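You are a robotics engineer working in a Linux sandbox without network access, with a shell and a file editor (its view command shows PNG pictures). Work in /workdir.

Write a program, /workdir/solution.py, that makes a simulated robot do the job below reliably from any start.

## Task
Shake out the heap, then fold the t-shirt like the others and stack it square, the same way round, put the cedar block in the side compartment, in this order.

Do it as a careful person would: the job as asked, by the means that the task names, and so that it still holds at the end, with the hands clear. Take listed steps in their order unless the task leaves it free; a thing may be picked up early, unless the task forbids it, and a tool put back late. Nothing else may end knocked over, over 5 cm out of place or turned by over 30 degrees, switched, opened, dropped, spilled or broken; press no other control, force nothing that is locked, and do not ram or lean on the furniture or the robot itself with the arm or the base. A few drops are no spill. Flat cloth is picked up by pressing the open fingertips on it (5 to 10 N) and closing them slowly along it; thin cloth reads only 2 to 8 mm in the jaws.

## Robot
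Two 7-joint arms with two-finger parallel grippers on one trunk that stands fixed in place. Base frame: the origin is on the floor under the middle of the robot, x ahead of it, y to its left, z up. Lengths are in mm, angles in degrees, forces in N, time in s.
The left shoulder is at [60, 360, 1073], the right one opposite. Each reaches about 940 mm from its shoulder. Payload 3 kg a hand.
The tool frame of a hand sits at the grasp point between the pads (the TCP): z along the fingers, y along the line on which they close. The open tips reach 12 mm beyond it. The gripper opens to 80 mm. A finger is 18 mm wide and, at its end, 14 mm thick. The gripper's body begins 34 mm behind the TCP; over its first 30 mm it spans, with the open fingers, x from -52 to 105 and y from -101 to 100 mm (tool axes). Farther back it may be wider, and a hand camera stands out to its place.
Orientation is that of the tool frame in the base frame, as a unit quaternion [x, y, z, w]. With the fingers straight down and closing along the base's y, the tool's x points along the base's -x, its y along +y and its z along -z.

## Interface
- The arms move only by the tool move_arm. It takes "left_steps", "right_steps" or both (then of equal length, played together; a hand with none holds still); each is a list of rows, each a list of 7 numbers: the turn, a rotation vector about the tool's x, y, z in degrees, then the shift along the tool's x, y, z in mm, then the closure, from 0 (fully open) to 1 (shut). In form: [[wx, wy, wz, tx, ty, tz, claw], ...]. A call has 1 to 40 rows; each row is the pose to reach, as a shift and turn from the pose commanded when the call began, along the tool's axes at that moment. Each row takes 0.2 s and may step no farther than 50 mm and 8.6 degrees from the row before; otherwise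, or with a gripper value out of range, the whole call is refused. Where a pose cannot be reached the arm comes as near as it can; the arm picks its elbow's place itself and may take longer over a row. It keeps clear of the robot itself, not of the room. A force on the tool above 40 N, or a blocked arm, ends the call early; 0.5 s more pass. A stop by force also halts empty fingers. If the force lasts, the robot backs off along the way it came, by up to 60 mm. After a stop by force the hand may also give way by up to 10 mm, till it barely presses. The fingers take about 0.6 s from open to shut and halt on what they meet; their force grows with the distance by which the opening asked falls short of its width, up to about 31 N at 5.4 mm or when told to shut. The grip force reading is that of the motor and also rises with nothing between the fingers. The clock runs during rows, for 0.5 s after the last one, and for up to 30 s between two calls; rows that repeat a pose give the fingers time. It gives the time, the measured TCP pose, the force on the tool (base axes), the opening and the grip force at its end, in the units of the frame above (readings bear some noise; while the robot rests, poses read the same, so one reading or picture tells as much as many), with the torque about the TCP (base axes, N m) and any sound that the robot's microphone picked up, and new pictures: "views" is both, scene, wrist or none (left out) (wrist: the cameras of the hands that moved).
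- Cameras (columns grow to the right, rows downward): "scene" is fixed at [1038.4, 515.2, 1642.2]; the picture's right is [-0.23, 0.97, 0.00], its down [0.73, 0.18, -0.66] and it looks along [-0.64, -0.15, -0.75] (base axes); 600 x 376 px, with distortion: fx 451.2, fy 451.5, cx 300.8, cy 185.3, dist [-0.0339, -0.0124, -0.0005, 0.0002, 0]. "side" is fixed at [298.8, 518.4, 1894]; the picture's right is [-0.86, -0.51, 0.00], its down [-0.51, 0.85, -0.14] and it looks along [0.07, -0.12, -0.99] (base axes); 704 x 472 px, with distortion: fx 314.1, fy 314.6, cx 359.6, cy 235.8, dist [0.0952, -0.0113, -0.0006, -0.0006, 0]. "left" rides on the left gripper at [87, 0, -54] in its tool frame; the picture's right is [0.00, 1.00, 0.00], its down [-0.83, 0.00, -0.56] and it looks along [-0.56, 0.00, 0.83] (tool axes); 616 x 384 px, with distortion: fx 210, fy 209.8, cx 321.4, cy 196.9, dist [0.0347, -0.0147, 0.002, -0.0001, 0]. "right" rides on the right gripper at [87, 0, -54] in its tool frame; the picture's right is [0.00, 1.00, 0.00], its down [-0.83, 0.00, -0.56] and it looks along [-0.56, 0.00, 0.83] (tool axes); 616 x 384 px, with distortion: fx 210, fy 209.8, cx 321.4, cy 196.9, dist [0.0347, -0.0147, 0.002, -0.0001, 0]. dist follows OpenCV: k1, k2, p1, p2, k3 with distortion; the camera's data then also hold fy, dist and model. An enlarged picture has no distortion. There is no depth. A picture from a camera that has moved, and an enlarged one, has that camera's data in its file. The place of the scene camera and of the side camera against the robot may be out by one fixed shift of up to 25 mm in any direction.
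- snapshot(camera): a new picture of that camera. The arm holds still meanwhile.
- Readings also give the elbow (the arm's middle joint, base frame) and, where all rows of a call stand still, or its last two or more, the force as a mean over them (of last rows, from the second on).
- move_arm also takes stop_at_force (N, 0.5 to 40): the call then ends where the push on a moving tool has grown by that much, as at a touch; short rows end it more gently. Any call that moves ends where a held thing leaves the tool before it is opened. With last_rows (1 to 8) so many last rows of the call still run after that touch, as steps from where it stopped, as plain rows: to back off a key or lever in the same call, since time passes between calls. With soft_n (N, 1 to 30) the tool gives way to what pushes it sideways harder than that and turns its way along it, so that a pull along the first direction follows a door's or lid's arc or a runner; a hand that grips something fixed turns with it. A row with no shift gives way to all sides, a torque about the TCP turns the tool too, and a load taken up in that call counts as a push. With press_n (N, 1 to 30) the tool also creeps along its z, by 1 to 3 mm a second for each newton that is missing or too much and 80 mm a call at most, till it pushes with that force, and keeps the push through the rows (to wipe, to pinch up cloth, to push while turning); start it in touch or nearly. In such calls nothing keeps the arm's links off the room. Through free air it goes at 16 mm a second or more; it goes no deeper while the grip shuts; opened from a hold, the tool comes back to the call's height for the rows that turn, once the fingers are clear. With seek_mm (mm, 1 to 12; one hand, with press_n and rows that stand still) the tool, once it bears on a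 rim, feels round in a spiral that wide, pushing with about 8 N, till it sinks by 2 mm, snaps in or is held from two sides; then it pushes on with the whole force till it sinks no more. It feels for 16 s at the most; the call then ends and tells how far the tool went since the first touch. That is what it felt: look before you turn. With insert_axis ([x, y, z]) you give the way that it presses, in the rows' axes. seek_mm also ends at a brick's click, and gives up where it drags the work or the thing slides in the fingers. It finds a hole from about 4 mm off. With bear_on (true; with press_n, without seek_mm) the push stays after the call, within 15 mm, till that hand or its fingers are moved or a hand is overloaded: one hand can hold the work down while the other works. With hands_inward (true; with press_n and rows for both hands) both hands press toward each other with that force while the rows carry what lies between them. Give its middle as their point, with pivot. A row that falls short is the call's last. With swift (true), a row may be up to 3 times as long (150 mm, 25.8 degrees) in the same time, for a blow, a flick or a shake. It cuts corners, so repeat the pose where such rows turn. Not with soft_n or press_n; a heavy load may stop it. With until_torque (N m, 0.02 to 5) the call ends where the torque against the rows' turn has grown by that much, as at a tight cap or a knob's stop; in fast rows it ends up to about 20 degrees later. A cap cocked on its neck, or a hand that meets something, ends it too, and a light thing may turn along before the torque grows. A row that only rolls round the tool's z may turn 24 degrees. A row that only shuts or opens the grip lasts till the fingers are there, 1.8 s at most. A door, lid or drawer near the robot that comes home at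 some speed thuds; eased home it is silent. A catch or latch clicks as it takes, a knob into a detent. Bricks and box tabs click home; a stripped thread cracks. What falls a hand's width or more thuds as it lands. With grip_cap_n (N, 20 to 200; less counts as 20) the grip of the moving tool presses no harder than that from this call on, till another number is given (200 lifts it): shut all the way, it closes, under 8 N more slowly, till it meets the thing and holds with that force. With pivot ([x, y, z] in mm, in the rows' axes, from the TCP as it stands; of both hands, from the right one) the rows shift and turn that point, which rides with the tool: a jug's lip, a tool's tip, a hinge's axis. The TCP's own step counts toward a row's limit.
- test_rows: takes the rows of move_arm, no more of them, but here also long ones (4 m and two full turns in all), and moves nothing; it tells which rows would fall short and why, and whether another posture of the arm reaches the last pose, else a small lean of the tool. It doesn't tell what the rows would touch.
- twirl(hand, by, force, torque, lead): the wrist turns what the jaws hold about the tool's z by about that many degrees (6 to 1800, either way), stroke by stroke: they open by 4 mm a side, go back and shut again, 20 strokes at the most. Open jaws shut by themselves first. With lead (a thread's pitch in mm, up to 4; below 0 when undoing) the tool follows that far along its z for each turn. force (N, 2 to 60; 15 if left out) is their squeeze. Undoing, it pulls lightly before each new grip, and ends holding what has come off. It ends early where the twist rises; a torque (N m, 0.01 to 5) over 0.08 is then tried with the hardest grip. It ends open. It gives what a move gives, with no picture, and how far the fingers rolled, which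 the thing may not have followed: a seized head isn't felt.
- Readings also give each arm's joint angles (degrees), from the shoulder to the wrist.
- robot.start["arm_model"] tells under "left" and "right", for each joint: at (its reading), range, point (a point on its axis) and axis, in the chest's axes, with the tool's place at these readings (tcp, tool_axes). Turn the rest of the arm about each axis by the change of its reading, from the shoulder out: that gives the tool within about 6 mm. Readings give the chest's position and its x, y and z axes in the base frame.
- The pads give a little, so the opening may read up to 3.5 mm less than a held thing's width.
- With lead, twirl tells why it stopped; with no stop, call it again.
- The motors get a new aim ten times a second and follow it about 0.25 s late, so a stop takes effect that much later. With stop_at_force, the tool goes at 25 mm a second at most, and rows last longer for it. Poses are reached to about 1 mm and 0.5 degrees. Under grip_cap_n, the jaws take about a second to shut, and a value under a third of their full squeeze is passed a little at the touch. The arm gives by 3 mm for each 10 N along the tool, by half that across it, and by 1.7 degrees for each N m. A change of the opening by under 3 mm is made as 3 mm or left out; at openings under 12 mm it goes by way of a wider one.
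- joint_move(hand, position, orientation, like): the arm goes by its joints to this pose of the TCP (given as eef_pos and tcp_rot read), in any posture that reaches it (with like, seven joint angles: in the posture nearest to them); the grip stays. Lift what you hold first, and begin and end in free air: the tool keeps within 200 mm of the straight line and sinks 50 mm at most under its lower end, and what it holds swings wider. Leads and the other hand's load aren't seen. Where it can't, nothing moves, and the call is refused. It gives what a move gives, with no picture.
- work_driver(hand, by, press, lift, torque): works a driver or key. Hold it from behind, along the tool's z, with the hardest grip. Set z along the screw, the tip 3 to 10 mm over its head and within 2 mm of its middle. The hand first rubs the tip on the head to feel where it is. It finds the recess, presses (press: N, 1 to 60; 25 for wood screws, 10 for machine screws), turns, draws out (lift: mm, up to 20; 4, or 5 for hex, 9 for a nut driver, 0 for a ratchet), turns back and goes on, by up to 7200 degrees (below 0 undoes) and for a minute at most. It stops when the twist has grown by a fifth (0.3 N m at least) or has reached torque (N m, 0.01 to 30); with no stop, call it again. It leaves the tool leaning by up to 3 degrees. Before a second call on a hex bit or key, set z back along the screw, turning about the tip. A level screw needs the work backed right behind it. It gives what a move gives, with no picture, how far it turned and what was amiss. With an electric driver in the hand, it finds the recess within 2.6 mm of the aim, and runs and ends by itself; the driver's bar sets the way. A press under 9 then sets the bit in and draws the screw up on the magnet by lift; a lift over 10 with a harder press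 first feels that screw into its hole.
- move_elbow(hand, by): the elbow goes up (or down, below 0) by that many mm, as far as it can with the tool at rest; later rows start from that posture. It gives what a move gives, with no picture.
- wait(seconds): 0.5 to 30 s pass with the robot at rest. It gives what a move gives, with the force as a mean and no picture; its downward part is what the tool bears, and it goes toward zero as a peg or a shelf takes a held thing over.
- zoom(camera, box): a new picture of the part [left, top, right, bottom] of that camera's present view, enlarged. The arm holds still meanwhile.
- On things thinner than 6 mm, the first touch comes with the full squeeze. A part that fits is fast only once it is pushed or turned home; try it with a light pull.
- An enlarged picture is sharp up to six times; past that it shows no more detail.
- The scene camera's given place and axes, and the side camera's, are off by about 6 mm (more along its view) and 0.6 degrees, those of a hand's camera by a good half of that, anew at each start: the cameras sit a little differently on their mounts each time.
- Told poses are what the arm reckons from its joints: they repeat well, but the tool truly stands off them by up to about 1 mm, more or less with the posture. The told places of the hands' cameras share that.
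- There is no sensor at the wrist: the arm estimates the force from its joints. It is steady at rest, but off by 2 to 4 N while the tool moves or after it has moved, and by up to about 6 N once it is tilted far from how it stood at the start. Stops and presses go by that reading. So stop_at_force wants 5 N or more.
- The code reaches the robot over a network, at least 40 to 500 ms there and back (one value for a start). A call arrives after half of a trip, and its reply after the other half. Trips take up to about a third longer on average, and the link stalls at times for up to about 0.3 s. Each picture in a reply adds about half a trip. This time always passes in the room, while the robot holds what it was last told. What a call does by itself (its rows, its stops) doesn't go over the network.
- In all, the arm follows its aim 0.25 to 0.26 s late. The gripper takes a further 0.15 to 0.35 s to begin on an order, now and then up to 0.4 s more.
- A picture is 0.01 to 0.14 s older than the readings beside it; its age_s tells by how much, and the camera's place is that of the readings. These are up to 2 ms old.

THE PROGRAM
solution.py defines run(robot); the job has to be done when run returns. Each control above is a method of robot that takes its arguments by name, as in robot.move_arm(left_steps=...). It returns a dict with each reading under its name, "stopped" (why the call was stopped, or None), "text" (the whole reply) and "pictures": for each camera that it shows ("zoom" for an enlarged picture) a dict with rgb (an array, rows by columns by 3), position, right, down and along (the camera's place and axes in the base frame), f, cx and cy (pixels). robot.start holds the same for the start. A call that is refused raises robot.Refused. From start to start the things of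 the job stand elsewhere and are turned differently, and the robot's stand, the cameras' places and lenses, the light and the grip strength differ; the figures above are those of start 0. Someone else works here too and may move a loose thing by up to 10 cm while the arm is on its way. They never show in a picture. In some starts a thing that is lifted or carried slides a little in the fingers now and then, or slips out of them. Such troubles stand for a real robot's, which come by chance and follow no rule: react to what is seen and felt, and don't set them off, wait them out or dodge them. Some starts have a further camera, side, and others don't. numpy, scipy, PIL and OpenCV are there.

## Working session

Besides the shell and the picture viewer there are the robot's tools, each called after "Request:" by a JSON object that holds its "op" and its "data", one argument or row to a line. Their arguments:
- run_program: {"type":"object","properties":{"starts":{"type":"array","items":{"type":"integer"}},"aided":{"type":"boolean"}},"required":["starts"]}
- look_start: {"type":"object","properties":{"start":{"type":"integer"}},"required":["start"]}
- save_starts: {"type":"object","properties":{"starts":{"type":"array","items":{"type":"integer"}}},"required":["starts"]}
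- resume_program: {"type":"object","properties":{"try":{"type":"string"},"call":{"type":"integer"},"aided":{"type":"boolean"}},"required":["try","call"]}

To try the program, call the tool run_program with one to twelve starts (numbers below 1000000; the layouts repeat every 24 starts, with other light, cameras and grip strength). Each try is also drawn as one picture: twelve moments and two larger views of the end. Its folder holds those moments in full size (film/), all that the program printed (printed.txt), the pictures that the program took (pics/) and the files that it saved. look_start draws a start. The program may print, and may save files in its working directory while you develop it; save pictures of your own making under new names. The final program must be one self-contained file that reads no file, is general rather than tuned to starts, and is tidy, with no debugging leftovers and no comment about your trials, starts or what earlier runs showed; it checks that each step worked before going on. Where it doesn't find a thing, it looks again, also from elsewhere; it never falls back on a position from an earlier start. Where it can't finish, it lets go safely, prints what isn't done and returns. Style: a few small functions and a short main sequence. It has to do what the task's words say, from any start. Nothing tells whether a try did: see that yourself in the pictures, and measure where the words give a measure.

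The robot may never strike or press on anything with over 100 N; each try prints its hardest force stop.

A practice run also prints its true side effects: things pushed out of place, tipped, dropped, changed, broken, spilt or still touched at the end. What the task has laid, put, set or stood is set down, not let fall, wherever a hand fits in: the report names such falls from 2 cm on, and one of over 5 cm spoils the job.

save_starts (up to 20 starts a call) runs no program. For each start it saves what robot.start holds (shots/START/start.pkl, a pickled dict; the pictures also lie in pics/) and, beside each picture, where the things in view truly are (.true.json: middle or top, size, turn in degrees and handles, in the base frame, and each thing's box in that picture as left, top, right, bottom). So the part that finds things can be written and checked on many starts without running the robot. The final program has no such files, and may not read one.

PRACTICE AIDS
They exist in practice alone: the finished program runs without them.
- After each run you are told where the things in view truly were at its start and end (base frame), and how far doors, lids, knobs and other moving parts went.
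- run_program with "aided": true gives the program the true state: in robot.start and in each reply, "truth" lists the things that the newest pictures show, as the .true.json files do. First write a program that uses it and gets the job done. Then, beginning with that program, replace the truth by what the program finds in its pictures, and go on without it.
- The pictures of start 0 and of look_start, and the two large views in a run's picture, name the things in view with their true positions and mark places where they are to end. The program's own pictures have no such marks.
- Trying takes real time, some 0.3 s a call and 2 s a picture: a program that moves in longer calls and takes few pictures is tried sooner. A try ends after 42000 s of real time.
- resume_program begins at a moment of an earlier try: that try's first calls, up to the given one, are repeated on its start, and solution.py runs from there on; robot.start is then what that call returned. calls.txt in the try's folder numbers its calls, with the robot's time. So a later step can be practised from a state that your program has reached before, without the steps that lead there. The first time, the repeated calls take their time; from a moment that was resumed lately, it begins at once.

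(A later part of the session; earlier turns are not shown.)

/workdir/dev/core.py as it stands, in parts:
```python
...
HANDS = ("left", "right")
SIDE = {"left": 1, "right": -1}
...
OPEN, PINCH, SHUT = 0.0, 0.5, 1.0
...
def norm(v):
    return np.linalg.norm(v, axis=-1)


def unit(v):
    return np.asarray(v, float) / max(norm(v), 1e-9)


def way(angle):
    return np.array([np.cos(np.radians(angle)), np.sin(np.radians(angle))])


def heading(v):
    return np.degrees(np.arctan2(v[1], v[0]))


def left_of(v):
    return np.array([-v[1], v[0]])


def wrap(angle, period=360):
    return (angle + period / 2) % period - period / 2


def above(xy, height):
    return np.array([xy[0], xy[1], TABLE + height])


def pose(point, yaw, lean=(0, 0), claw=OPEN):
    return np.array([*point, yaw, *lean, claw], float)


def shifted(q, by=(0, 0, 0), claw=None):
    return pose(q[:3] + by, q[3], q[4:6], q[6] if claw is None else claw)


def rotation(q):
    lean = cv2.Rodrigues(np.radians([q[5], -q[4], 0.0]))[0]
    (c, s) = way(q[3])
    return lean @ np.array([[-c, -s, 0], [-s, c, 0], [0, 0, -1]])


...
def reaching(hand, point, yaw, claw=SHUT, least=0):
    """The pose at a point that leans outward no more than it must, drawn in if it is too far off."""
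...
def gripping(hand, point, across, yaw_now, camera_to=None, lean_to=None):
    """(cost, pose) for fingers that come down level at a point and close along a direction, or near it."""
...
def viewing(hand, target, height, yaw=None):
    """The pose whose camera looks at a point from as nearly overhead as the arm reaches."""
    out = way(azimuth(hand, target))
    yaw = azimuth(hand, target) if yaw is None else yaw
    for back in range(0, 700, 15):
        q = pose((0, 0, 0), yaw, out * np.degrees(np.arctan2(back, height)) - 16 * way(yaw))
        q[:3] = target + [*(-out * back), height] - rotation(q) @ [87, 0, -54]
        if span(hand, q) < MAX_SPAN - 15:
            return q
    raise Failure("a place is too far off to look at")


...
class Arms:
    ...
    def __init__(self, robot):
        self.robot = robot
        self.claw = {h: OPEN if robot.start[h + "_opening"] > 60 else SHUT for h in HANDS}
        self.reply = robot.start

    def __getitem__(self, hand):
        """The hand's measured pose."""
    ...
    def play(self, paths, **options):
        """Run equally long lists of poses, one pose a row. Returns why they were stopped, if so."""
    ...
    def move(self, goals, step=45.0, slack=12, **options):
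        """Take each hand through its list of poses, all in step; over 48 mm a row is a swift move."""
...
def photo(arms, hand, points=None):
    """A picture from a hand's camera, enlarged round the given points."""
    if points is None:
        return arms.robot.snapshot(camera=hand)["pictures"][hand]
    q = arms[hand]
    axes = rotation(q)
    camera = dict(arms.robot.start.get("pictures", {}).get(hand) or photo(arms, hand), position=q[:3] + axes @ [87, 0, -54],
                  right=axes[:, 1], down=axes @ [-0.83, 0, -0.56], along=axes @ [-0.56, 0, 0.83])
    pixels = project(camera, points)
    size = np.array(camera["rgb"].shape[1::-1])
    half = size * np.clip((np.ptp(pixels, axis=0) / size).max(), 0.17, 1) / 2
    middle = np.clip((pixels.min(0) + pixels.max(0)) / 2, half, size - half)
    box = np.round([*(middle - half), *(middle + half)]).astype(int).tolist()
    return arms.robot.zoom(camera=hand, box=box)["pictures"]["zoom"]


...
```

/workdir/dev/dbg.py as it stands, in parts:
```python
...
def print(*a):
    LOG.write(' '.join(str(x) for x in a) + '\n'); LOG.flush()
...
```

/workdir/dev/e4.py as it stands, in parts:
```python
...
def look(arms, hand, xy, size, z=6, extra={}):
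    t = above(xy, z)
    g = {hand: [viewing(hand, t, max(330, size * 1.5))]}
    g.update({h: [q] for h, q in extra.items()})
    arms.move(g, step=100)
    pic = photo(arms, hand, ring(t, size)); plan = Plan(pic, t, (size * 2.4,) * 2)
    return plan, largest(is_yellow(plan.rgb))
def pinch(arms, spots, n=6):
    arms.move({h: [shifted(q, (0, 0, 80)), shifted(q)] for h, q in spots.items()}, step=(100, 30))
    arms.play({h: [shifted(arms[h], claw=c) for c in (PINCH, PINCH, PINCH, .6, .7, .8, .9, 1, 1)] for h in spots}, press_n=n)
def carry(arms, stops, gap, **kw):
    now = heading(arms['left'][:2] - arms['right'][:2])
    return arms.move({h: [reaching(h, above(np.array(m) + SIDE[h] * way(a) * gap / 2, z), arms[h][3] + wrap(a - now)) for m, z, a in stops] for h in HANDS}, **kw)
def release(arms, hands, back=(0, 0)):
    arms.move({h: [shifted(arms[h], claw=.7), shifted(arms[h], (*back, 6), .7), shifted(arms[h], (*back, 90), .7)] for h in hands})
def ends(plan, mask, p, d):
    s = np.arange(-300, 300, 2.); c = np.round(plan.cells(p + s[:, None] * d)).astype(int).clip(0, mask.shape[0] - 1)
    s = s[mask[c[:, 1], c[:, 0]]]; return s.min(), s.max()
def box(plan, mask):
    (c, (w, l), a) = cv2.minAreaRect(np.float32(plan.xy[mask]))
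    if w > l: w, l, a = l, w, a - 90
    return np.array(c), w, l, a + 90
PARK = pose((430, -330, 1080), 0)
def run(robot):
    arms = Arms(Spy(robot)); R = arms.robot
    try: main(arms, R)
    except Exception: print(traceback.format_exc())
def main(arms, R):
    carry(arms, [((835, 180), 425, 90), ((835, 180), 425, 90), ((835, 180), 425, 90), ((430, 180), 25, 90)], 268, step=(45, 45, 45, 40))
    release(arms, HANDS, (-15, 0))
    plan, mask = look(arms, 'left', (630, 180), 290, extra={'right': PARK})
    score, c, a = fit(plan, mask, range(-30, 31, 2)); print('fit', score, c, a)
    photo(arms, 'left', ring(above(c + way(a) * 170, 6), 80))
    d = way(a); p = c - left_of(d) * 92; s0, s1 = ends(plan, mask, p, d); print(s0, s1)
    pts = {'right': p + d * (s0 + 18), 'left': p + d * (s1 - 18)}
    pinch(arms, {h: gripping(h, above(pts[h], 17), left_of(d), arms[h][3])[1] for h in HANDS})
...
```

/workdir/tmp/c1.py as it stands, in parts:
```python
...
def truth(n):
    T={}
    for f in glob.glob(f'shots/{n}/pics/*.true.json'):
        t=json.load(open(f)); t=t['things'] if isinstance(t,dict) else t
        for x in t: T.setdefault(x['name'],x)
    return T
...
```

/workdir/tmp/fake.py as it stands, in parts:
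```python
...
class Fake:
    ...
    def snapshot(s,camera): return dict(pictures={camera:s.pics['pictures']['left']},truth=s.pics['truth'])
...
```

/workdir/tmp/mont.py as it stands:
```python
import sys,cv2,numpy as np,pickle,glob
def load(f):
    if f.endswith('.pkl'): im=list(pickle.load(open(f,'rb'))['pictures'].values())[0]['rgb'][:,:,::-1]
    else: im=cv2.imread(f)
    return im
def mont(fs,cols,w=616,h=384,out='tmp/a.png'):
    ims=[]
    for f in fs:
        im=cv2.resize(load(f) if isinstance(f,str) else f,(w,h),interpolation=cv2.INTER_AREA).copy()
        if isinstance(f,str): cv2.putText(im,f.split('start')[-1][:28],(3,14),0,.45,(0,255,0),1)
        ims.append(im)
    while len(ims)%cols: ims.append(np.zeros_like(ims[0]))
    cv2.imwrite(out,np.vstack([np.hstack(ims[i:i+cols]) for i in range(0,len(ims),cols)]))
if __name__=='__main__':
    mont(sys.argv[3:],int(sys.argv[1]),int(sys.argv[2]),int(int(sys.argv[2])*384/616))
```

```bash
cd /workdir/runs/008_start49; cut -c1-260 log.txt; ls; cd /workdir; python tmp/mont.py 3 616 runs/008_start49/0*.pkl
```

```text
  #1 t=64.5 (99) 23r L[429 315 804] F[-1  1  0] o2.8 j[  0 160   0  11 -83] R[431  46 805] F[1 2 0] o3.1 j[-25 126  25  29 -60]  
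  #2 t=66.4 (131) 4r L[414 316 894] F[ 0  2 -1] o23.8 j[  0 164   0  29 -82] R[416  46 894] F[ 1 -1 -1] o24.1 j[-33 129  14  38 -52]  
  #3 t=69.2 (146) 6r L[ 672  166 1150] F[1 2 0] o79.8 j[ 7 70 -3 97  1] R[ 431 -329 1081] F[-1 -1 -1] o80.1 j[-37 147 -24  69  26]  
  #4 snapshot left [[411.0, 316.0, 806.0], [415.0, 40.0, 797.0], [757.0, -13.0, 805.0], [712.0, 382.0, 786.0]] [805.0, 186.0, 782.0] 0.87 810.0
  #5 zoom left [[411.0, 316.0, 806.0], [415.0, 40.0, 797.0], [757.0, -13.0, 805.0], [712.0, 382.0, 786.0]] [805.0, 186.0, 782.0] 0.87 810.0
fit 0.7627201080322266 [594. 164.] 4
  #6 snapshot left [[411.0, 316.0, 806.0], [415.0, 40.0, 797.0], [757.0, -13.0, 805.0], [712.0, 382.0, 786.0]] [805.0, 186.0, 782.0] 0.87 810.0
  #7 zoom left [[411.0, 316.0, 806.0], [415.0, 40.0, 797.0], [757.0, -13.0, 805.0], [712.0, 382.0, 786.0]] [805.0, 186.0, 782.0] 0.87 810.0
-210.0 198.0
  #8 t=73.7 (179) 8r L[782  86 797] F[0 2 2] o39.8 j[ 1 62 -2 56 26] R[407  58 796] F[2 1 1] o40.0 j[-18 127  19  26  33]  
  #9 t=78.3 (244) 9r L[781  86 795] F[0 2 6] o3.4 j[ 1 62 -2 56 26] R[408  58 795] F[1 0 6] o2.2 j[-17 127  19  26  33]  
  #10 t=81.1 (280) 10r L[ 796  100 1145] F[1 1 0] o3.4 j[ 6 60 -4 70 21] R[ 424  100 1147] F[1 0 0] o2.2 j[-22 101   2  74  51]  
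  #11 t=84.0 (312) 8r L[ 798   90 1132] F[-1  1 -1] o3.4 j[ 15  60 -11  68  25] R[ 422   90 1131] F[2 0 0] o2.2 j[-18 106   1  71  50]  
  #12 snapshot scene [[433.0, 128.0, 857.0], [429.0, 86.0, 1115.0], [751.0, 57.0, 988.0], [751.0, 136.0, 803.0]] [826.0, 103.0, 1042.0] 0.17 1136.0
  #13 t=88.8 (366) 18r L[798  90 799] F[-1  2  3] o3.4 j[ 22  58 -24  56  30] R[422  90 798] F[1 1 0] o2.2 j[-12 120  13  30  42]  
  #14 snapshot scene [[428.0, 216.0, 782.0], [432.0, 85.0, 781.0], [746.0, 202.0, 790.0], [743.0, 119.0, 781.0]] [826.0, 174.0, 782.0] 0.46 812.0
  #15 t=91.0 (399) 4r L[798  81 887] F[0 2 0] o24.4 j[ 23  59 -22  63  29] R[422  80 888] F[ 1  1 -1] o24.1 j[-15 123   8  38  45]  
  #16 t=93.3 (404) 5r L[ 675  158 1075] F[ 0  1 -2] o80.1 j[ 31  74 -14  93   8] R[ 430 -330 1080] F[0 0 1] o80.1 j[-33 148 -22  67  23]  
  #17 snapshot left [[428.0, 216.0, 782.0], [432.0, 90.0, 782.0], [745.0, 205.0, 789.0], [743.0, 120.0, 781.0]] [828.0, 178.0, 782.0] 0.46 812.0
  #18 zoom left [[428.0, 216.0, 782.0], [432.0, 90.0, 782.0], [745.0, 205.0, 789.0], [743.0, 120.0, 781.0]] [828.0, 178.0, 782.0] 0.46 812.0
strip [619.3 161.4] 191.95083618164062 421.75531005859375 -4.587982177734375
  #19 t=96.5 (420) 9r L[468 252 798] F[-1  2  0] o40.0 j[ 28 150 -30  17 -58] R[419 104 800] F[ 2 -2  2] o40.0 j[-18 118  20  32 -46]  
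  #20 t=106.0 (669) 9r L[469 252 795] F[-2  4  9] o2.8 j[ 27 150 -31  16 -57] R[420 103 798] F[1 1 6] o2.5 j[-18 118  20  31 -46]  
gap 156.20499351813305
  #21 t=111.2 (774) 15r L[ 464  257 1207] F[0 2 0] o2.8 j[136 123 -26  89 -37] R[ 462  104 1207] F[1 0 0] o2.5 j[-20  85   4  85 -56]  
  #22 snapshot scene [[432.0, 249.0, 1185.0], [460.0, 88.0, 1189.0], [415.0, 155.0, 848.0], [408.0, 260.0, 869.0]] [463.0, 197.0, 784.0] 0.14 1221.0
  #23 t=117.4 (892) 22r L[504 259 809] F[1 3 2] o2.8 j[ 52 142 -52  29 -26] R[503 102 809] F[1 0 1] o2.5 j[-18 106  18  38 -70]  
  #24 t=119.5 (938) 4r L[493 259 898] F[ 1  1 -1] o23.8 j[ 86 146 -32  36 -40] R[492 102 898] F[0 2 0] o23.5 j[-21 108  14  46 -66]  
  #25 t=121.5 (974) 6r L[ 656  155 1049] F[-1  2  0] o79.8 j[ 52  82 -25  91  15] R[ 432 -330 1079] F[2 0 0] o79.8 j[-33 147 -21  67  22]  
  #26 snapshot left [[515.0, 198.0, 787.0], [518.0, 86.0, 798.0], [458.0, 119.0, 790.0], [464.0, 263.0, 796.0]] [447.0, 187.0, 785.0] 0.31 835.0
  #27 zoom left [[515.0, 198.0, 787.0], [518.0, 86.0, 798.0], [458.0, 119.0, 790.0], [464.0, 263.0, 796.0]] [447.0, 187.0, 785.0] 0.31 835.0
packet [553.2 180.8] 224.40980529785156 261.7364807128906 77.00537872314453
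  #28 t=124.8 (999) 9r L[649 161 801] F[-2  2  2] o39.8 j[ 53 106 -57  51 -51]  
  #29 t=129.2 (1106) 9r L[650 160 798] F[-1  2  5] o4.5 j[ 53 106 -58  51 -51]  
  #30 t=132.1 (1175) 11r L[ 452  203 1077] F[ 1  1 -1] o4.2 j[123 138 -37  73 -51]  
  #31 snapshot scene [[430.0, 224.0, 895.0], [426.0, 120.0, 958.0], [414.0, 172.0, 872.0], [499.0, 249.0, 783.0]] [408.0, 214.0, 821.0] 0.14 1082.0
  #32 t=136.6 (1293) 17r L[ 742  623 1081] F[-1  1 -1] o4.2 j[ 68  64 -48  89 -80]  
  #33 snapshot scene [[717.0, 633.0, 896.0], [756.0, 544.0, 956.0], [725.0, 578.0, 873.0], [780.0, 672.0, 781.0]] [693.0, 614.0, 828.0] 0.14 1085.0
  #34 t=140.4 (1423) 14r L[513 572 849] F[1 2 4] o4.2 j[ 71 132 -62  49 -62]  
  #35 snapshot scene [[608.0, 614.0, 852.0], [618.0, 496.0, 826.0], [681.0, 558.0, 828.0], [761.0, 671.0, 805.0]] [689.0, 614.0, 836.0] 0.27 890.0
  #36 t=143.6 (1521) 4r L[498 569 938] F[0 2 0] o24.4 j[ 89 135 -52  57 -68]  
  #37 t=145.8 (1529) 7r L[ 672  619 1098] F[-2  1  0] o80.1 j[ 53  67 -28  98  15]  
  #38 snapshot left [[610.0, 614.0, 852.0], [618.0, 497.0, 824.0], [681.0, 557.0, 827.0], [758.0, 676.0, 803.0]] [690.0, 614.0, 835.0] 0.29 888.0
  #39 zoom left [[610.0, 614.0, 852.0], [618.0, 497.0, 824.0], [681.0, 557.0, 827.0], [758.0, 676.0, 803.0]] [690.0, 614.0, 835.0] 0.29 888.0
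  #40 snapshot scene [[610.0, 614.0, 852.0], [618.0, 497.0, 824.0], [681.0, 557.0, 827.0], [758.0, 676.0, 803.0]] [690.0, 614.0, 835.0] 0.29 888.0
  #41 snapshot side [[610.0, 614.0, 852.0], [618.0, 497.0, 824.0], [681.0, 557.0, 827.0], [758.0, 676.0, 803.0]] [690.0, 614.0, 835.0] 0.29 888.0
004_left.pkl
005_leftz.pkl
006_left.pkl
007_leftz.pkl
012_scene.pkl
014_scene.pkl
017_left.pkl
018_leftz.pkl
022_scene.pkl
026_left.pkl
027_leftz.pkl
031_scene.pkl
033_scene.pkl
035_scene.pkl
038_left.pkl
039_leftz.pkl
040_scene.pkl
041_side.pkl
calls.txt
film
film.png
log.txt
pics
printed.txt
solution.py
```

View /workdir/tmp/a.png

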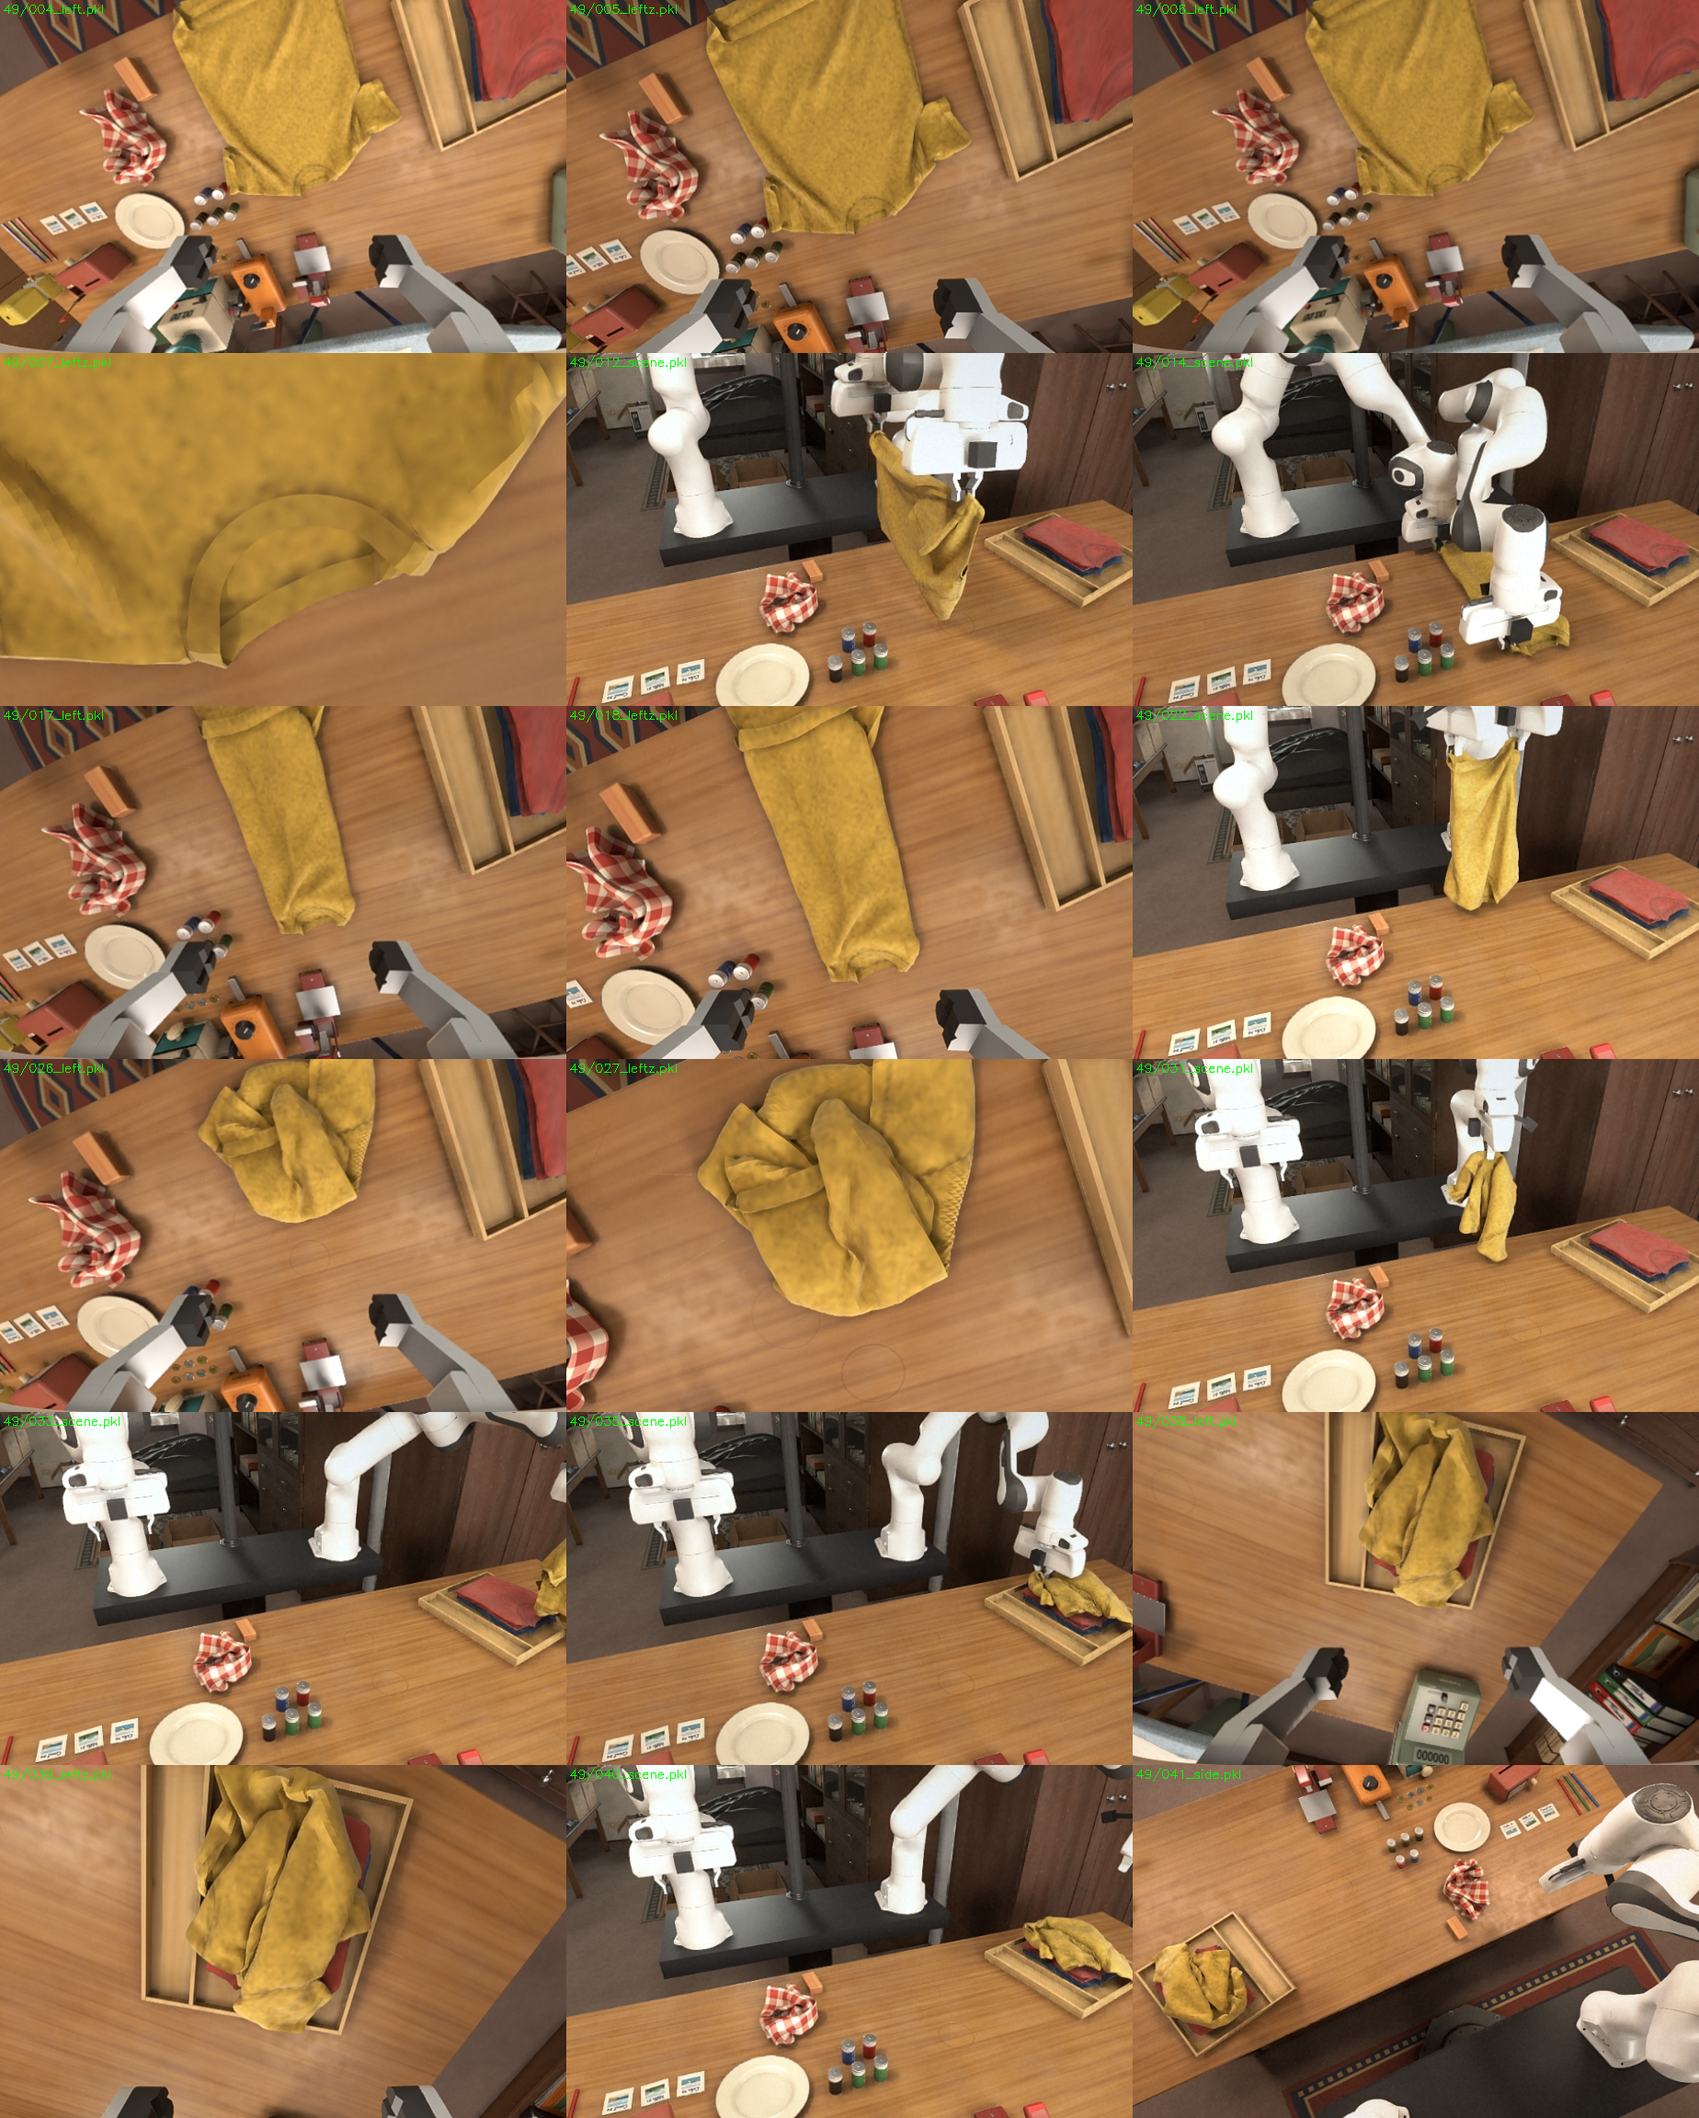

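```bash
cd /workdir; python - <<'E'
s=open('dev/core.py').read()
s=s.replace("- 16 * way(yaw))","- 24 * way(yaw))")
s=s.replace('''        self.reply = robot.start
''','''        self.reply = robot.start
        self.lens = {h: robot.start.get("pictures", {}).get(h) or robot.snapshot(camera=h)["pictures"][h] for h in HANDS}
''')
s=s.replace('''dict(arms.robot.start.get("pictures", {}).get(hand) or photo(arms, hand), ''','dict(arms.lens[hand], ')
open('dev/core.py','w').write(s)
e=open('dev/e4.py').read()
e=e[:e.index('def main(')]
e=e.replace('''    arms.play({h: [shifted(arms[h], claw=c) for c in (PINCH, PINCH, PINCH, .6, .7, .8, .9, 1, 1)] for h in spots}, press_n=n)''',
'''    c0 = {h: q[6] for h, q in spots.items()}
    arms.play({h: [shifted(arms[h], (*way(arms[h][3]) * 0.6 * (min(k, 7) % 2), 0), c) for k, c in enumerate([c0[h]] * 2 + list(np.linspace(c0[h], 1, 6)) + [1])] for h in spots}, press_n=n)''')
open('dev/ex.py','w').write(e)
E
cat > dev/e5.py <<'E'
def pile_pose(R):
    return np.array([613., 597]), way(13)
def main(arms, R):
    carry(arms, [((835, 190), 425, 90), ((835, 190), 425, 90), ((835, 190), 425, 90), ((430, 190), 25, 90)], 268, step=(45, 45, 45, 40))
    release(arms, ['left'], (-15, 0))
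    plan, mask = look(arms, 'left', (660, 190), 290)
    t = R.truth['yellow t-shirt']; k = np.array(t['own_corners'] + [t['neck']])[:, :2]
    d = unit(k[4] - (k[0] + k[1]) / 2); p = k[4] - left_of(d) * 88; s0, s1 = ends(plan, mask, p, d); print(s0, s1)
    p = p + d * (s1 - 14)
    pinch(arms, {'left': gripping('left', above(p, 16), left_of(d), arms['left'][3])[1]})
    r = arms['right'][:2]; gap = norm(p - r); m = (p + r) / 2; a = heading(p - r); print('gap', gap, a)
    arms.move({'right': [reaching('right', above(r + (0, 60), 150), 45), reaching('right', above((620 - gap / 2, 100), 370), 0)],
               'left': [reaching('left', above(p + (0, 60), 150), arms['left'][3]), reaching('left', above((620 + gap / 2, 100), 370), arms['left'][3] - a)]})
    m = np.array([620, 90.]); n = np.array([0, 1.])
    carry(arms, [(m, z, 0) for z in (440, 440, 350, 350, 440, 440, 350, 350)], gap + 5, step=100)
    R.snapshot(camera='scene')
    carry(arms, [(m + n * 30, 345, 0), (m + n * 210, 188, 0), (m, 18, 0)], gap + 3, step=30)
    release(arms, HANDS, (0, -10))
    plan, mask = look(arms, 'left', (620, 180), 250, 10, extra={'right': PARK})
    c, w, l, a = box(plan, mask); a = wrap(a, 180); d = way(a); print('strip', c, w, l, a)
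    s = ((plan.xy[mask] - c) @ d).max(); p = c + d * (s - 228); e0, e1 = ends(plan, mask, p, left_of(d)); print('width', e1 - e0)
    pts = {'left': p + left_of(d) * (e1 - 14), 'right': p + left_of(d) * (e0 + 14)}
    pinch(arms, {h: gripping(h, above(pts[h], 19), d, arms[h][3], camera_to=left_of(d) * SIDE[h])[1] for h in HANDS}, 8)
    gap = norm(pts['left'] - pts['right']); m = (pts['left'] + pts['right']) / 2; print('gap', gap)
    carry(arms, [(m + d * 20, 130, a + 90), (m + d * 10, 260, a + 90)], gap, step=30)
    R.snapshot(camera='scene'); R.snapshot(camera='left')
    carry(arms, [((500, 175), 255, 90), ((500, 175), 255, 90), ((760, 175), 26, 90)], gap, step=30)
    release(arms, HANDS, (10, 0))
    plan, mask = look(arms, 'left', (640, 175), 170, 15, extra={'right': PARK})
    R.snapshot(camera='scene')
    c, w, l, a = box(plan, mask); print('packet', c, w, l, a)
    d = way(0); p = c + d * (ends(plan, mask, c, d)[1] - 10)
    q = gripping('left', above(p, 19), d, -90)[1]; q[4:6] -= d * 15; q[6] = 0.3
    pinch(arms, {'left': q}, 8)
    pile, e = pile_pose(R)
    yaw = arms['left'][3]; y2 = yaw + wrap(heading(e) - heading(d))
    arms.move({'left': [reaching('left', above(p - d * 110, 150), yaw), reaching('left', above(p - d * 200, 290), yaw)]}, step=35)
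    R.snapshot(camera='scene')
    arms.move({'left': [reaching('left', above(pile + e * 125, 290), y2)] * 3}, step=35)
    R.snapshot(camera='scene')
    arms.move({'left': [reaching('left', above(pile - e * 105, 46 + 22), y2)]}, step=25)
    release(arms, ['left'], -e * 15)
    look(arms, 'left', pile, 190, 60); R.snapshot(camera='scene')
E
cat dev/core.py dev/dbg.py dev/ex.py dev/e5.py > solution.py
cat > tmp/fk49.py <<'E'
import sys; sys.path[:0]=['/workdir','/workdir/tmp']
from fake import *
import solution
st=pickle.load(open('/workdir/shots/1/start.pkl','rb'))
st['left_eef_pos']=[600,312,1250]; st['right_eef_pos']=[600,48,1250]; st['left_opening']=st['right_opening']=3
st['left_tcp_rot']=Rot.from_matrix(solution.rotation(solution.pose((0,0,0),-90))).as_quat(); st['right_tcp_rot']=Rot.from_matrix(solution.rotation(solution.pose((0,0,0),90))).as_quat()
st['left_joint angles'][6]=-85; st['right_joint angles'][6]=-53
solution.run(Fake(st,pickle.load(open('/workdir/runs/008_start49/017_left.pkl','rb'))))
E
cd tmp/w; rm -f *; python ../fk49.py; cut -c1-130 log.txt | grep -v 'snapshot\|zoom'
```

```text
  #1 t=5.5 (0) 24r L[430 324 805] F[0 0 0] o3 j[  5 126   0  56 -85] R[430  56 805] F[0 0 0] o3 j[  1 138   0  58 -42]  
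  #2 t=7.0 (0) 4r L[415 324 895] F[0 0 0] o24.000000000000004 j[  5 126   0  56 -84]  
  #3 t=8.9 (0) 6r L[ 668  188 1145] F[0 0 0] o80.0 j[  5 126   0  56   0]  
-210.0 -16.0
  #5 t=11.0 (0) 7r L[804  88 796] F[0 0 0] o40.0 j[  5 126   0  56  24]  
  #6 t=13.5 (0) 9r L[804  88 796] F[0 0 0] o3 j[  5 126   0  56  24]  
gap 374.968875226902 4.940441476695143
  #7 t=16.6 (0) 12r L[ 807  100 1150] F[0 0 0] o3 j[  5 126   0  56  18] R[ 433  100 1150] F[0 0 0] o3 j[  1 138   0  58  51]  
  #8 t=18.9 (0) 8r L[ 810   90 1130] F[0 0 0] o3 j[  5 126   0  56  19] R[ 430   90 1130] F[0 0 0] o3 j[  1 138   0  58  50]  
  #10 t=23.6 (0) 20r L[809  90 798] F[0 0 0] o3 j[  5 126   0  56  19] R[431  90 798] F[0 0 0] o3 j[  1 138   0  58  50]  
  #11 t=25.1 (0) 4r L[809  80 888] F[0 0 0] o24.000000000000004 j[  5 126   0  56  19] R[431  80 888] F[0 0 0] o24.000000000000004
  #12 t=26.8 (0) 5r L[ 664  166 1083] F[0 0 0] o80.0 j[  5 126   0  56   0] R[ 430 -330 1080] F[0 0 0] o80.0 j[  1 138   0  58   5
strip [622.1 161.2] 190.17613220214844 415.94915771484375 -4.3160247802734375
width 162.0
  #14 t=29.3 (0) 9r L[607 230 799] F[0 0 0] o40.0 j[  5 126   0  56 -81] R[597  97 799] F[0 0 0] o40.0 j[  1 138   0  58 -45]  
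  #15 t=31.8 (0) 9r L[607 230 799] F[0 0 0] o3 j[  5 126   0  56 -81] R[597  97 799] F[0 0 0] o3 j[  1 138   0  58 -45]  
gap 134.0
  #16 t=34.3 (0) 9r L[ 617  230 1040] F[0 0 0] o3 j[  5 126   0  56 -81] R[ 607   96 1040] F[0 0 0] o3 j[  1 138   0  58 -46]  
  #19 t=38.4 (0) 17r L[760 242 806] F[0 0 0] o3 j[  5 126   0  56 -80] R[760 108 806] F[0 0 0] o3 j[  1 138   0  58 -56]  
  #20 t=39.9 (0) 4r L[770 242 896] F[0 0 0] o24.000000000000004 j[  5 126   0  56 -80] R[770 108 896] F[0 0 0] o24.000000000000004
  #21 t=42.0 (0) 7r L[ 684  161 1043] F[0 0 0] o80.0 j[  5 126   0  56   0] R[ 430 -330 1080] F[0 0 0] o80.0 j[  1 138   0  58   5
packet [632. 174.] 186.0 392.0 180.0
  #24 t=44.3 (0) 8r L[802 174 799] F[0 0 0] o56.0 j[  5 126   0  56 -77]  
  #25 t=46.8 (0) 9r L[802 173 799] F[0 0 0] o3 j[  5 126   0  56 -77]  
  #26 t=49.5 (0) 10r L[ 602  174 1070] F[0 0 0] o3 j[  5 126   0  56 -72]  
  #28 t=53.4 (0) 16r L[ 735  625 1070] F[0 0 0] o3 j[  5 126   0  56 -99]  
  #30 t=56.7 (0) 13r L[511 573 848] F[0 0 0] o3 j[   5  126    0   56 -103]  
  #31 t=58.2 (0) 4r L[496 570 938] F[0 0 0] o24.000000000000004 j[   5  126    0   56 -103]  
  #32 t=60.3 (0) 7r L[ 656  615 1088] F[0 0 0] o80.0 j[  5 126   0  56  -1]  
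```

```bash
cd /workdir; sed -i 's/camera_to=left_of(d) \* SIDE\[h\])\[1\] for h in HANDS}, 8)/camera_to=left_of(d) * SIDE[h], lean_to=-9 * left_of(d) * SIDE[h])[1] for h in HANDS}, 8)/' dev/e5.py; cat dev/core.py dev/dbg.py dev/ex.py dev/e5.py > solution.py; cd tmp/w; rm -f *; python ../fk49.py; tail -2 log.txt | cut -c1-150
```

```text
  #33 zoom left [[428.0, 216.0, 782.0], [432.0, 90.0, 782.0], [745.0, 205.0, 789.0], [743.0, 120.0, 781.0]] [828.0, 178.0, 782.0] 0.46 812.0
  #34 snapshot scene [[428.0, 216.0, 782.0], [432.0, 90.0, 782.0], [745.0, 205.0, 789.0], [743.0, 120.0, 781.0]] [828.0, 178.0, 782.0] 0.46 812.0
```

Request:
{"op": "resume_program", "data": {
  "try": "007_start49",
  "call": 26,
  "aided": true
}}

```text
start 49: the program ran to its end; ended at 107 s after 18 calls; force stops 0; side effects: child tee is still touched; picture: runs/009_start49/film.png
truly, at the start (base frame, mm): yellow t-shirt middle [552.0, -377.0, 806.0], its own corners (two of the hem, then the upper outer ends) [[535.0, -369.0, 781.0], [565.0, -429.0, 781.0], [584.0, -467.0, 785.0], [492.0, -299.0, 781.0]], the middle of its top edge [544.0, -492.0, 781.0], 24% lying open; cedar block middle [478.0, -95.0, 791.0], turned -85.0 degrees; side compartment top [649.0, 459.0, 785.0], turned -78.0 degrees; checked napkin middle [585.0, -167.0, 803.0], its own corners [[675.0, -199.0, 807.0], [605.0, -238.0, 796.0], [573.0, -245.0, 794.0], [514.0, -127.0, 780.0]], 25% lying open; photo slide middle [700.0, -390.0, 781.0], turned -91.0 degrees; photo slide middle [700.0, -455.0, 781.0], turned -84.0 degrees; coin saucer middle [770.0, -260.0, 789.0], turned 90.0 degrees; photo slide middle [700.0, -520.0, 781.0], turned -90.0 degrees; battery middle [740.0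, -40.0, 805.0], turned -48.0 degrees; viewer switch middle [800.0, -511.0, 816.0], turned to 0.0 degrees (shut 0.0, open 60.0); battery middle [740.0, -85.0, 805.0], turned 161.0 degrees; slide viewer middle [843.0, -463.0, 827.0], turned -79.0 degrees
truly, at the end (base frame, mm): yellow t-shirt middle [632.0, 164.0, 790.0], its own corners (two of the hem, then the upper outer ends) [[479.0, 204.0, 781.0], [449.0, 89.0, 799.0], [690.0, 188.0, 790.0], [741.0, 150.0, 781.0]], the middle of its top edge [811.0, 160.0, 782.0], 48% lying open; cedar block middle [478.0, -95.0, 791.0], turned -85.0 degrees; side compartment top [649.0, 459.0, 785.0], turned -78.0 degrees; battery middle [740.0, -40.0, 805.0], turned -48.0 degrees; battery middle [740.0, -85.0, 805.0], turned 161.0 degrees; rechargeable battery middle [800.0, -40.0, 805.0], turned -71.0 degrees; checked napkin middle [585.0, -167.0, 803.0], its own corners [[675.0, -199.0, 807.0], [605.0, -238.0, 796.0], [573.0, -245.0, 794.0], [514.0, -127.0, 780.0]], 25% lying open; rechargeable battery middle [800.0, -85.0, 805.0], turned -180.0 degrees; battery middle [800.0, -130.0, 805.0], turned -157.0 degrees; linen tray middle [625.0, 570.0, 791.0], turned -78.0 degrees; folded t-shirt middle [614.0, 597.0, 816.0], turned -77.0 degrees; folded t-shirt middle [618.0, 605.0, 795.0], turned -79.0 degrees; coin saucer middle [770.0, -260.0, 789.0], turned 90.0 degrees; number wheel middle [1005.0, -70.0, 832.0], turned to 0.0 degrees (shut 0.0, open 270.0); desk stapler middle [1042.0, 89.0, 811.0], turned -94.0 degrees
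truly, parts that move: viewer switch turns from 0 (shut) to 60 (open) degrees: 0 at the start, 0 to 0 on the way, 0 at the end; number wheel turns from 0 (shut) to 270 (open) degrees: 0 at the start, 0 to 0 on the way, 0 at the end; desk stapler lever turns from 0 (shut) to 36 (open) degrees: -0 at the start, -0 to -0 on the way, -0 at the end; staple hatch turns from 0 (shut) to 100 (open) degrees: -0 at the start, -0 to -0 on the way, -0 at the end; embosser lever turns from 0 (shut) to 35 (open) degrees: -0 at the start, -0 to -0 on the way, -0 at the end
```

```bash
cd /workdir; d=$(ls -d runs/*_start49 | tail -1); cut -c1-200 $d/log.txt; python tmp/mont.py 3 560 $d/0*.pkl
```

```text
  #1 snapshot left [[599.0, 328.0, 1244.0], [601.0, 51.0, 1237.0], [625.0, 12.0, 907.0], [642.0, 289.0, 933.0]] [599.0, 176.0, 851.0] 0.13 1265.0
  #2 snapshot right [[599.0, 328.0, 1244.0], [601.0, 51.0, 1237.0], [623.0, 12.0, 907.0], [642.0, 288.0, 933.0]] [599.0, 175.0, 850.0] 0.13 1265.0
  #3 t=65.1 (96) 23r L[430 325 805] F[1 0 0] o2.8 j[ -1 160   0  11 -84] R[431  56 804] F[0 1 1] o3.1 j[-25 124  24  30 -59]  
  #4 t=67.0 (126) 4r L[414 326 894] F[ 2  1 -2] o23.8 j[ -1 164  -1  29 -84]  
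  #5 t=69.1 (153) 6r L[ 668  188 1145] F[-2  3  0] o79.8 j[  6  68  -2 102   2]  
  #6 zoom left [[434.0, 315.0, 795.0], [432.0, 58.0, 791.0], [718.0, -28.0, 806.0], [708.0, 394.0, 786.0]] [805.0, 195.0, 782.0] 0.85 809.0
-300.0 -4.0
  #7 t=71.8 (189) 7r L[790 106 796] F[0 1 0] o39.8 j[ 1 60 -1 57 21]  
  #8 t=76.1 (249) 9r L[792 106 795] F[-2  3  6] o3.6 j[ 1 60 -1 57 21]  
gap 361.998750694247 8.06893990075277
  #9 t=79.2 (297) 12r L[ 801   99 1144] F[-1  2 -2] o3.6 j[13 57 -9 71 16] R[ 440  100 1150] F[ 2  0 -1] o2.8 j[-52  99   8  75  45]  
  #10 t=82.2 (350) 8r L[ 803   89 1132] F[-4  4  0] o3.6 j[ 34  57 -25  71  23] R[ 437   90 1130] F[ 2  1 -1] o2.8 j[-52 104   7  72  45]  
  #11 snapshot scene [[465.0, 138.0, 848.0], [438.0, 89.0, 1115.0], [707.0, 62.0, 1004.0], [760.0, 125.0, 809.0]] [830.0, 77.0, 1052.0] 0.16 1136.0
  #12 t=87.3 (461) 20r L[802  91 798] F[-2  1  4] o3.6 j[ 40  55 -43  62  28] R[437  91 801] F[2 1 5] o3.1 j[-37 116  40  37  24]  
  #13 t=90.2 (514) 4r L[802  82 887] F[ 0  2 -2] o23.5 j[ 41  56 -40  68  28] R[436  80 888] F[0 1 0] o24.1 j[-46 120  30  44  29]  
  #14 t=92.9 (522) 5r L[ 666  169 1082] F[0 1 0] o80.1 j[ 52  67 -26 106  15] R[ 428 -330 1080] F[3 0 0] o79.5 j[-48 146 -37  76  37]  
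  #15 zoom left [[463.0, 199.0, 781.0], [432.0, 83.0, 799.0], [699.0, 190.0, 790.0], [750.0, 152.0, 781.0]] [826.0, 160.0, 782.0] 0.52 810.0
strip [616.7 158.8] 200.41796875 437.8304138183594 4.422911643981934
width 194.0
  #16 t=97.2 (545) 9r L[600 239 800] F[1 2 1] o40.0 j[ 55 123 -54  37 -42] R[613  78 800] F[ 1 -1  1] o39.5 j[-97  87 -89  74 -24]  
  #17 t=106.0 (870) 9r L[601 237 797] F[1 3 8] o5.6 j[ 54 123 -55  36 -41] R[614  80 797] F[2 0 8] o4.2 j[-98  87 -89  74 -24]  
gap 166.00000000000003
  #18 t=106.9 (939) 9r L[605 239 823] F[0 2 1] o5.3 j[ 58 122 -52  41 -42] R[614  78 802] F[ 1  0 -1] o4.2 j[-92  87 -95  80 -24]  time: 106.9
left_eef_pos: [605.2, 239.0, 822.8]
left_tcp_rot: [0.68, 0.731, -0.043, 0.042]
left_ft_force: [-0.3, 1.9, 0.6]
left_moment: [-0.13, -0.16, -0.02]
left_opening: 5.3
left_grip_force: 4.1
left_joint angles: [-47.7, 46.5, 57.5, 122.5, -51.9, 40.6, -42.4]
left_elbow: [285.8, 505.0, 1258.9]
right_eef_pos: [613.7, 78.5, 802.4]
right_tcp_rot: [0.732, -0.677, -0.054, -0.05]
right_ft_force: [1.2, 0.0, -1.1]
right_moment: [-0.05, 0.22, 0.36]
right_opening: 4.2
right_grip_force: 36.2
right_joint angles: [163.8, -98.8, -91.7, 86.6, -95.2, 80.2, -24.2]
right_elbow: [383.1, -368.2, 1021.9]
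right hand out of reach, approached as far as the arm can: row 1 (row 1: joint 1, 2 at its end (1 is at the shoulder); short by 19.0 mm and 2.0 degrees)
left joints allow a turn about the tool's z of: [170.0, -230.0]
right joints allow a turn about the tool's z of: [140.0, -180.0]
chest position: [-0.1, 0.2, 1072.9]
chest axes: [[1.0, 0.0, 0.0001], [0.0, 1.0, 0.0], [-0.0001, 0.0, 1.0]]
Traceback (most recent call last):
  File "solution.py", line 347, in run
    try: main(arms, R)
         ~~~~^^^^^^^^^
  File "solution.py", line 373, in main
    carry(arms, [(m + d * 20, 130, a + 90), (m + d * 10, 260, a + 90)], gap, step=30)
    ~~~~~^^^^^^^^^^^^^^^^^^^^^^^^^^^^^^^^^^^^^^^^^^^^^^^^^^^^^^^^^^^^^^^^^^^^^^^^^^^^
  File "solution.py", line 334, in carry
    return arms.move({h: [reaching(h, above(np.array(m) + SIDE[h] * way(a) * gap / 2, z), arms[h][3] + wrap(a - now)) for m, z, a in stops] for h in HANDS}, **kw)
           ~~~~~~~~~^^^^^^^^^^^^^^^^^^^^^^^^^^^^^^^^^^^^^^^^^^^^^^^^^^^^^^^^^^^^^^^^^^^^^^^^^^^^^^^^^^^^^^^^^^^^^^^^^^^^^^^^^^^^^^^^^^^^^^^^^^^^^^^^^^^^^^^^^^^^^^
  File "solution.py", line 197, in move
    raise Failure(f"a move fell short ({stopped or 'out of reach'})")
<run_path>.Failure: a move fell short (out of reach)
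```

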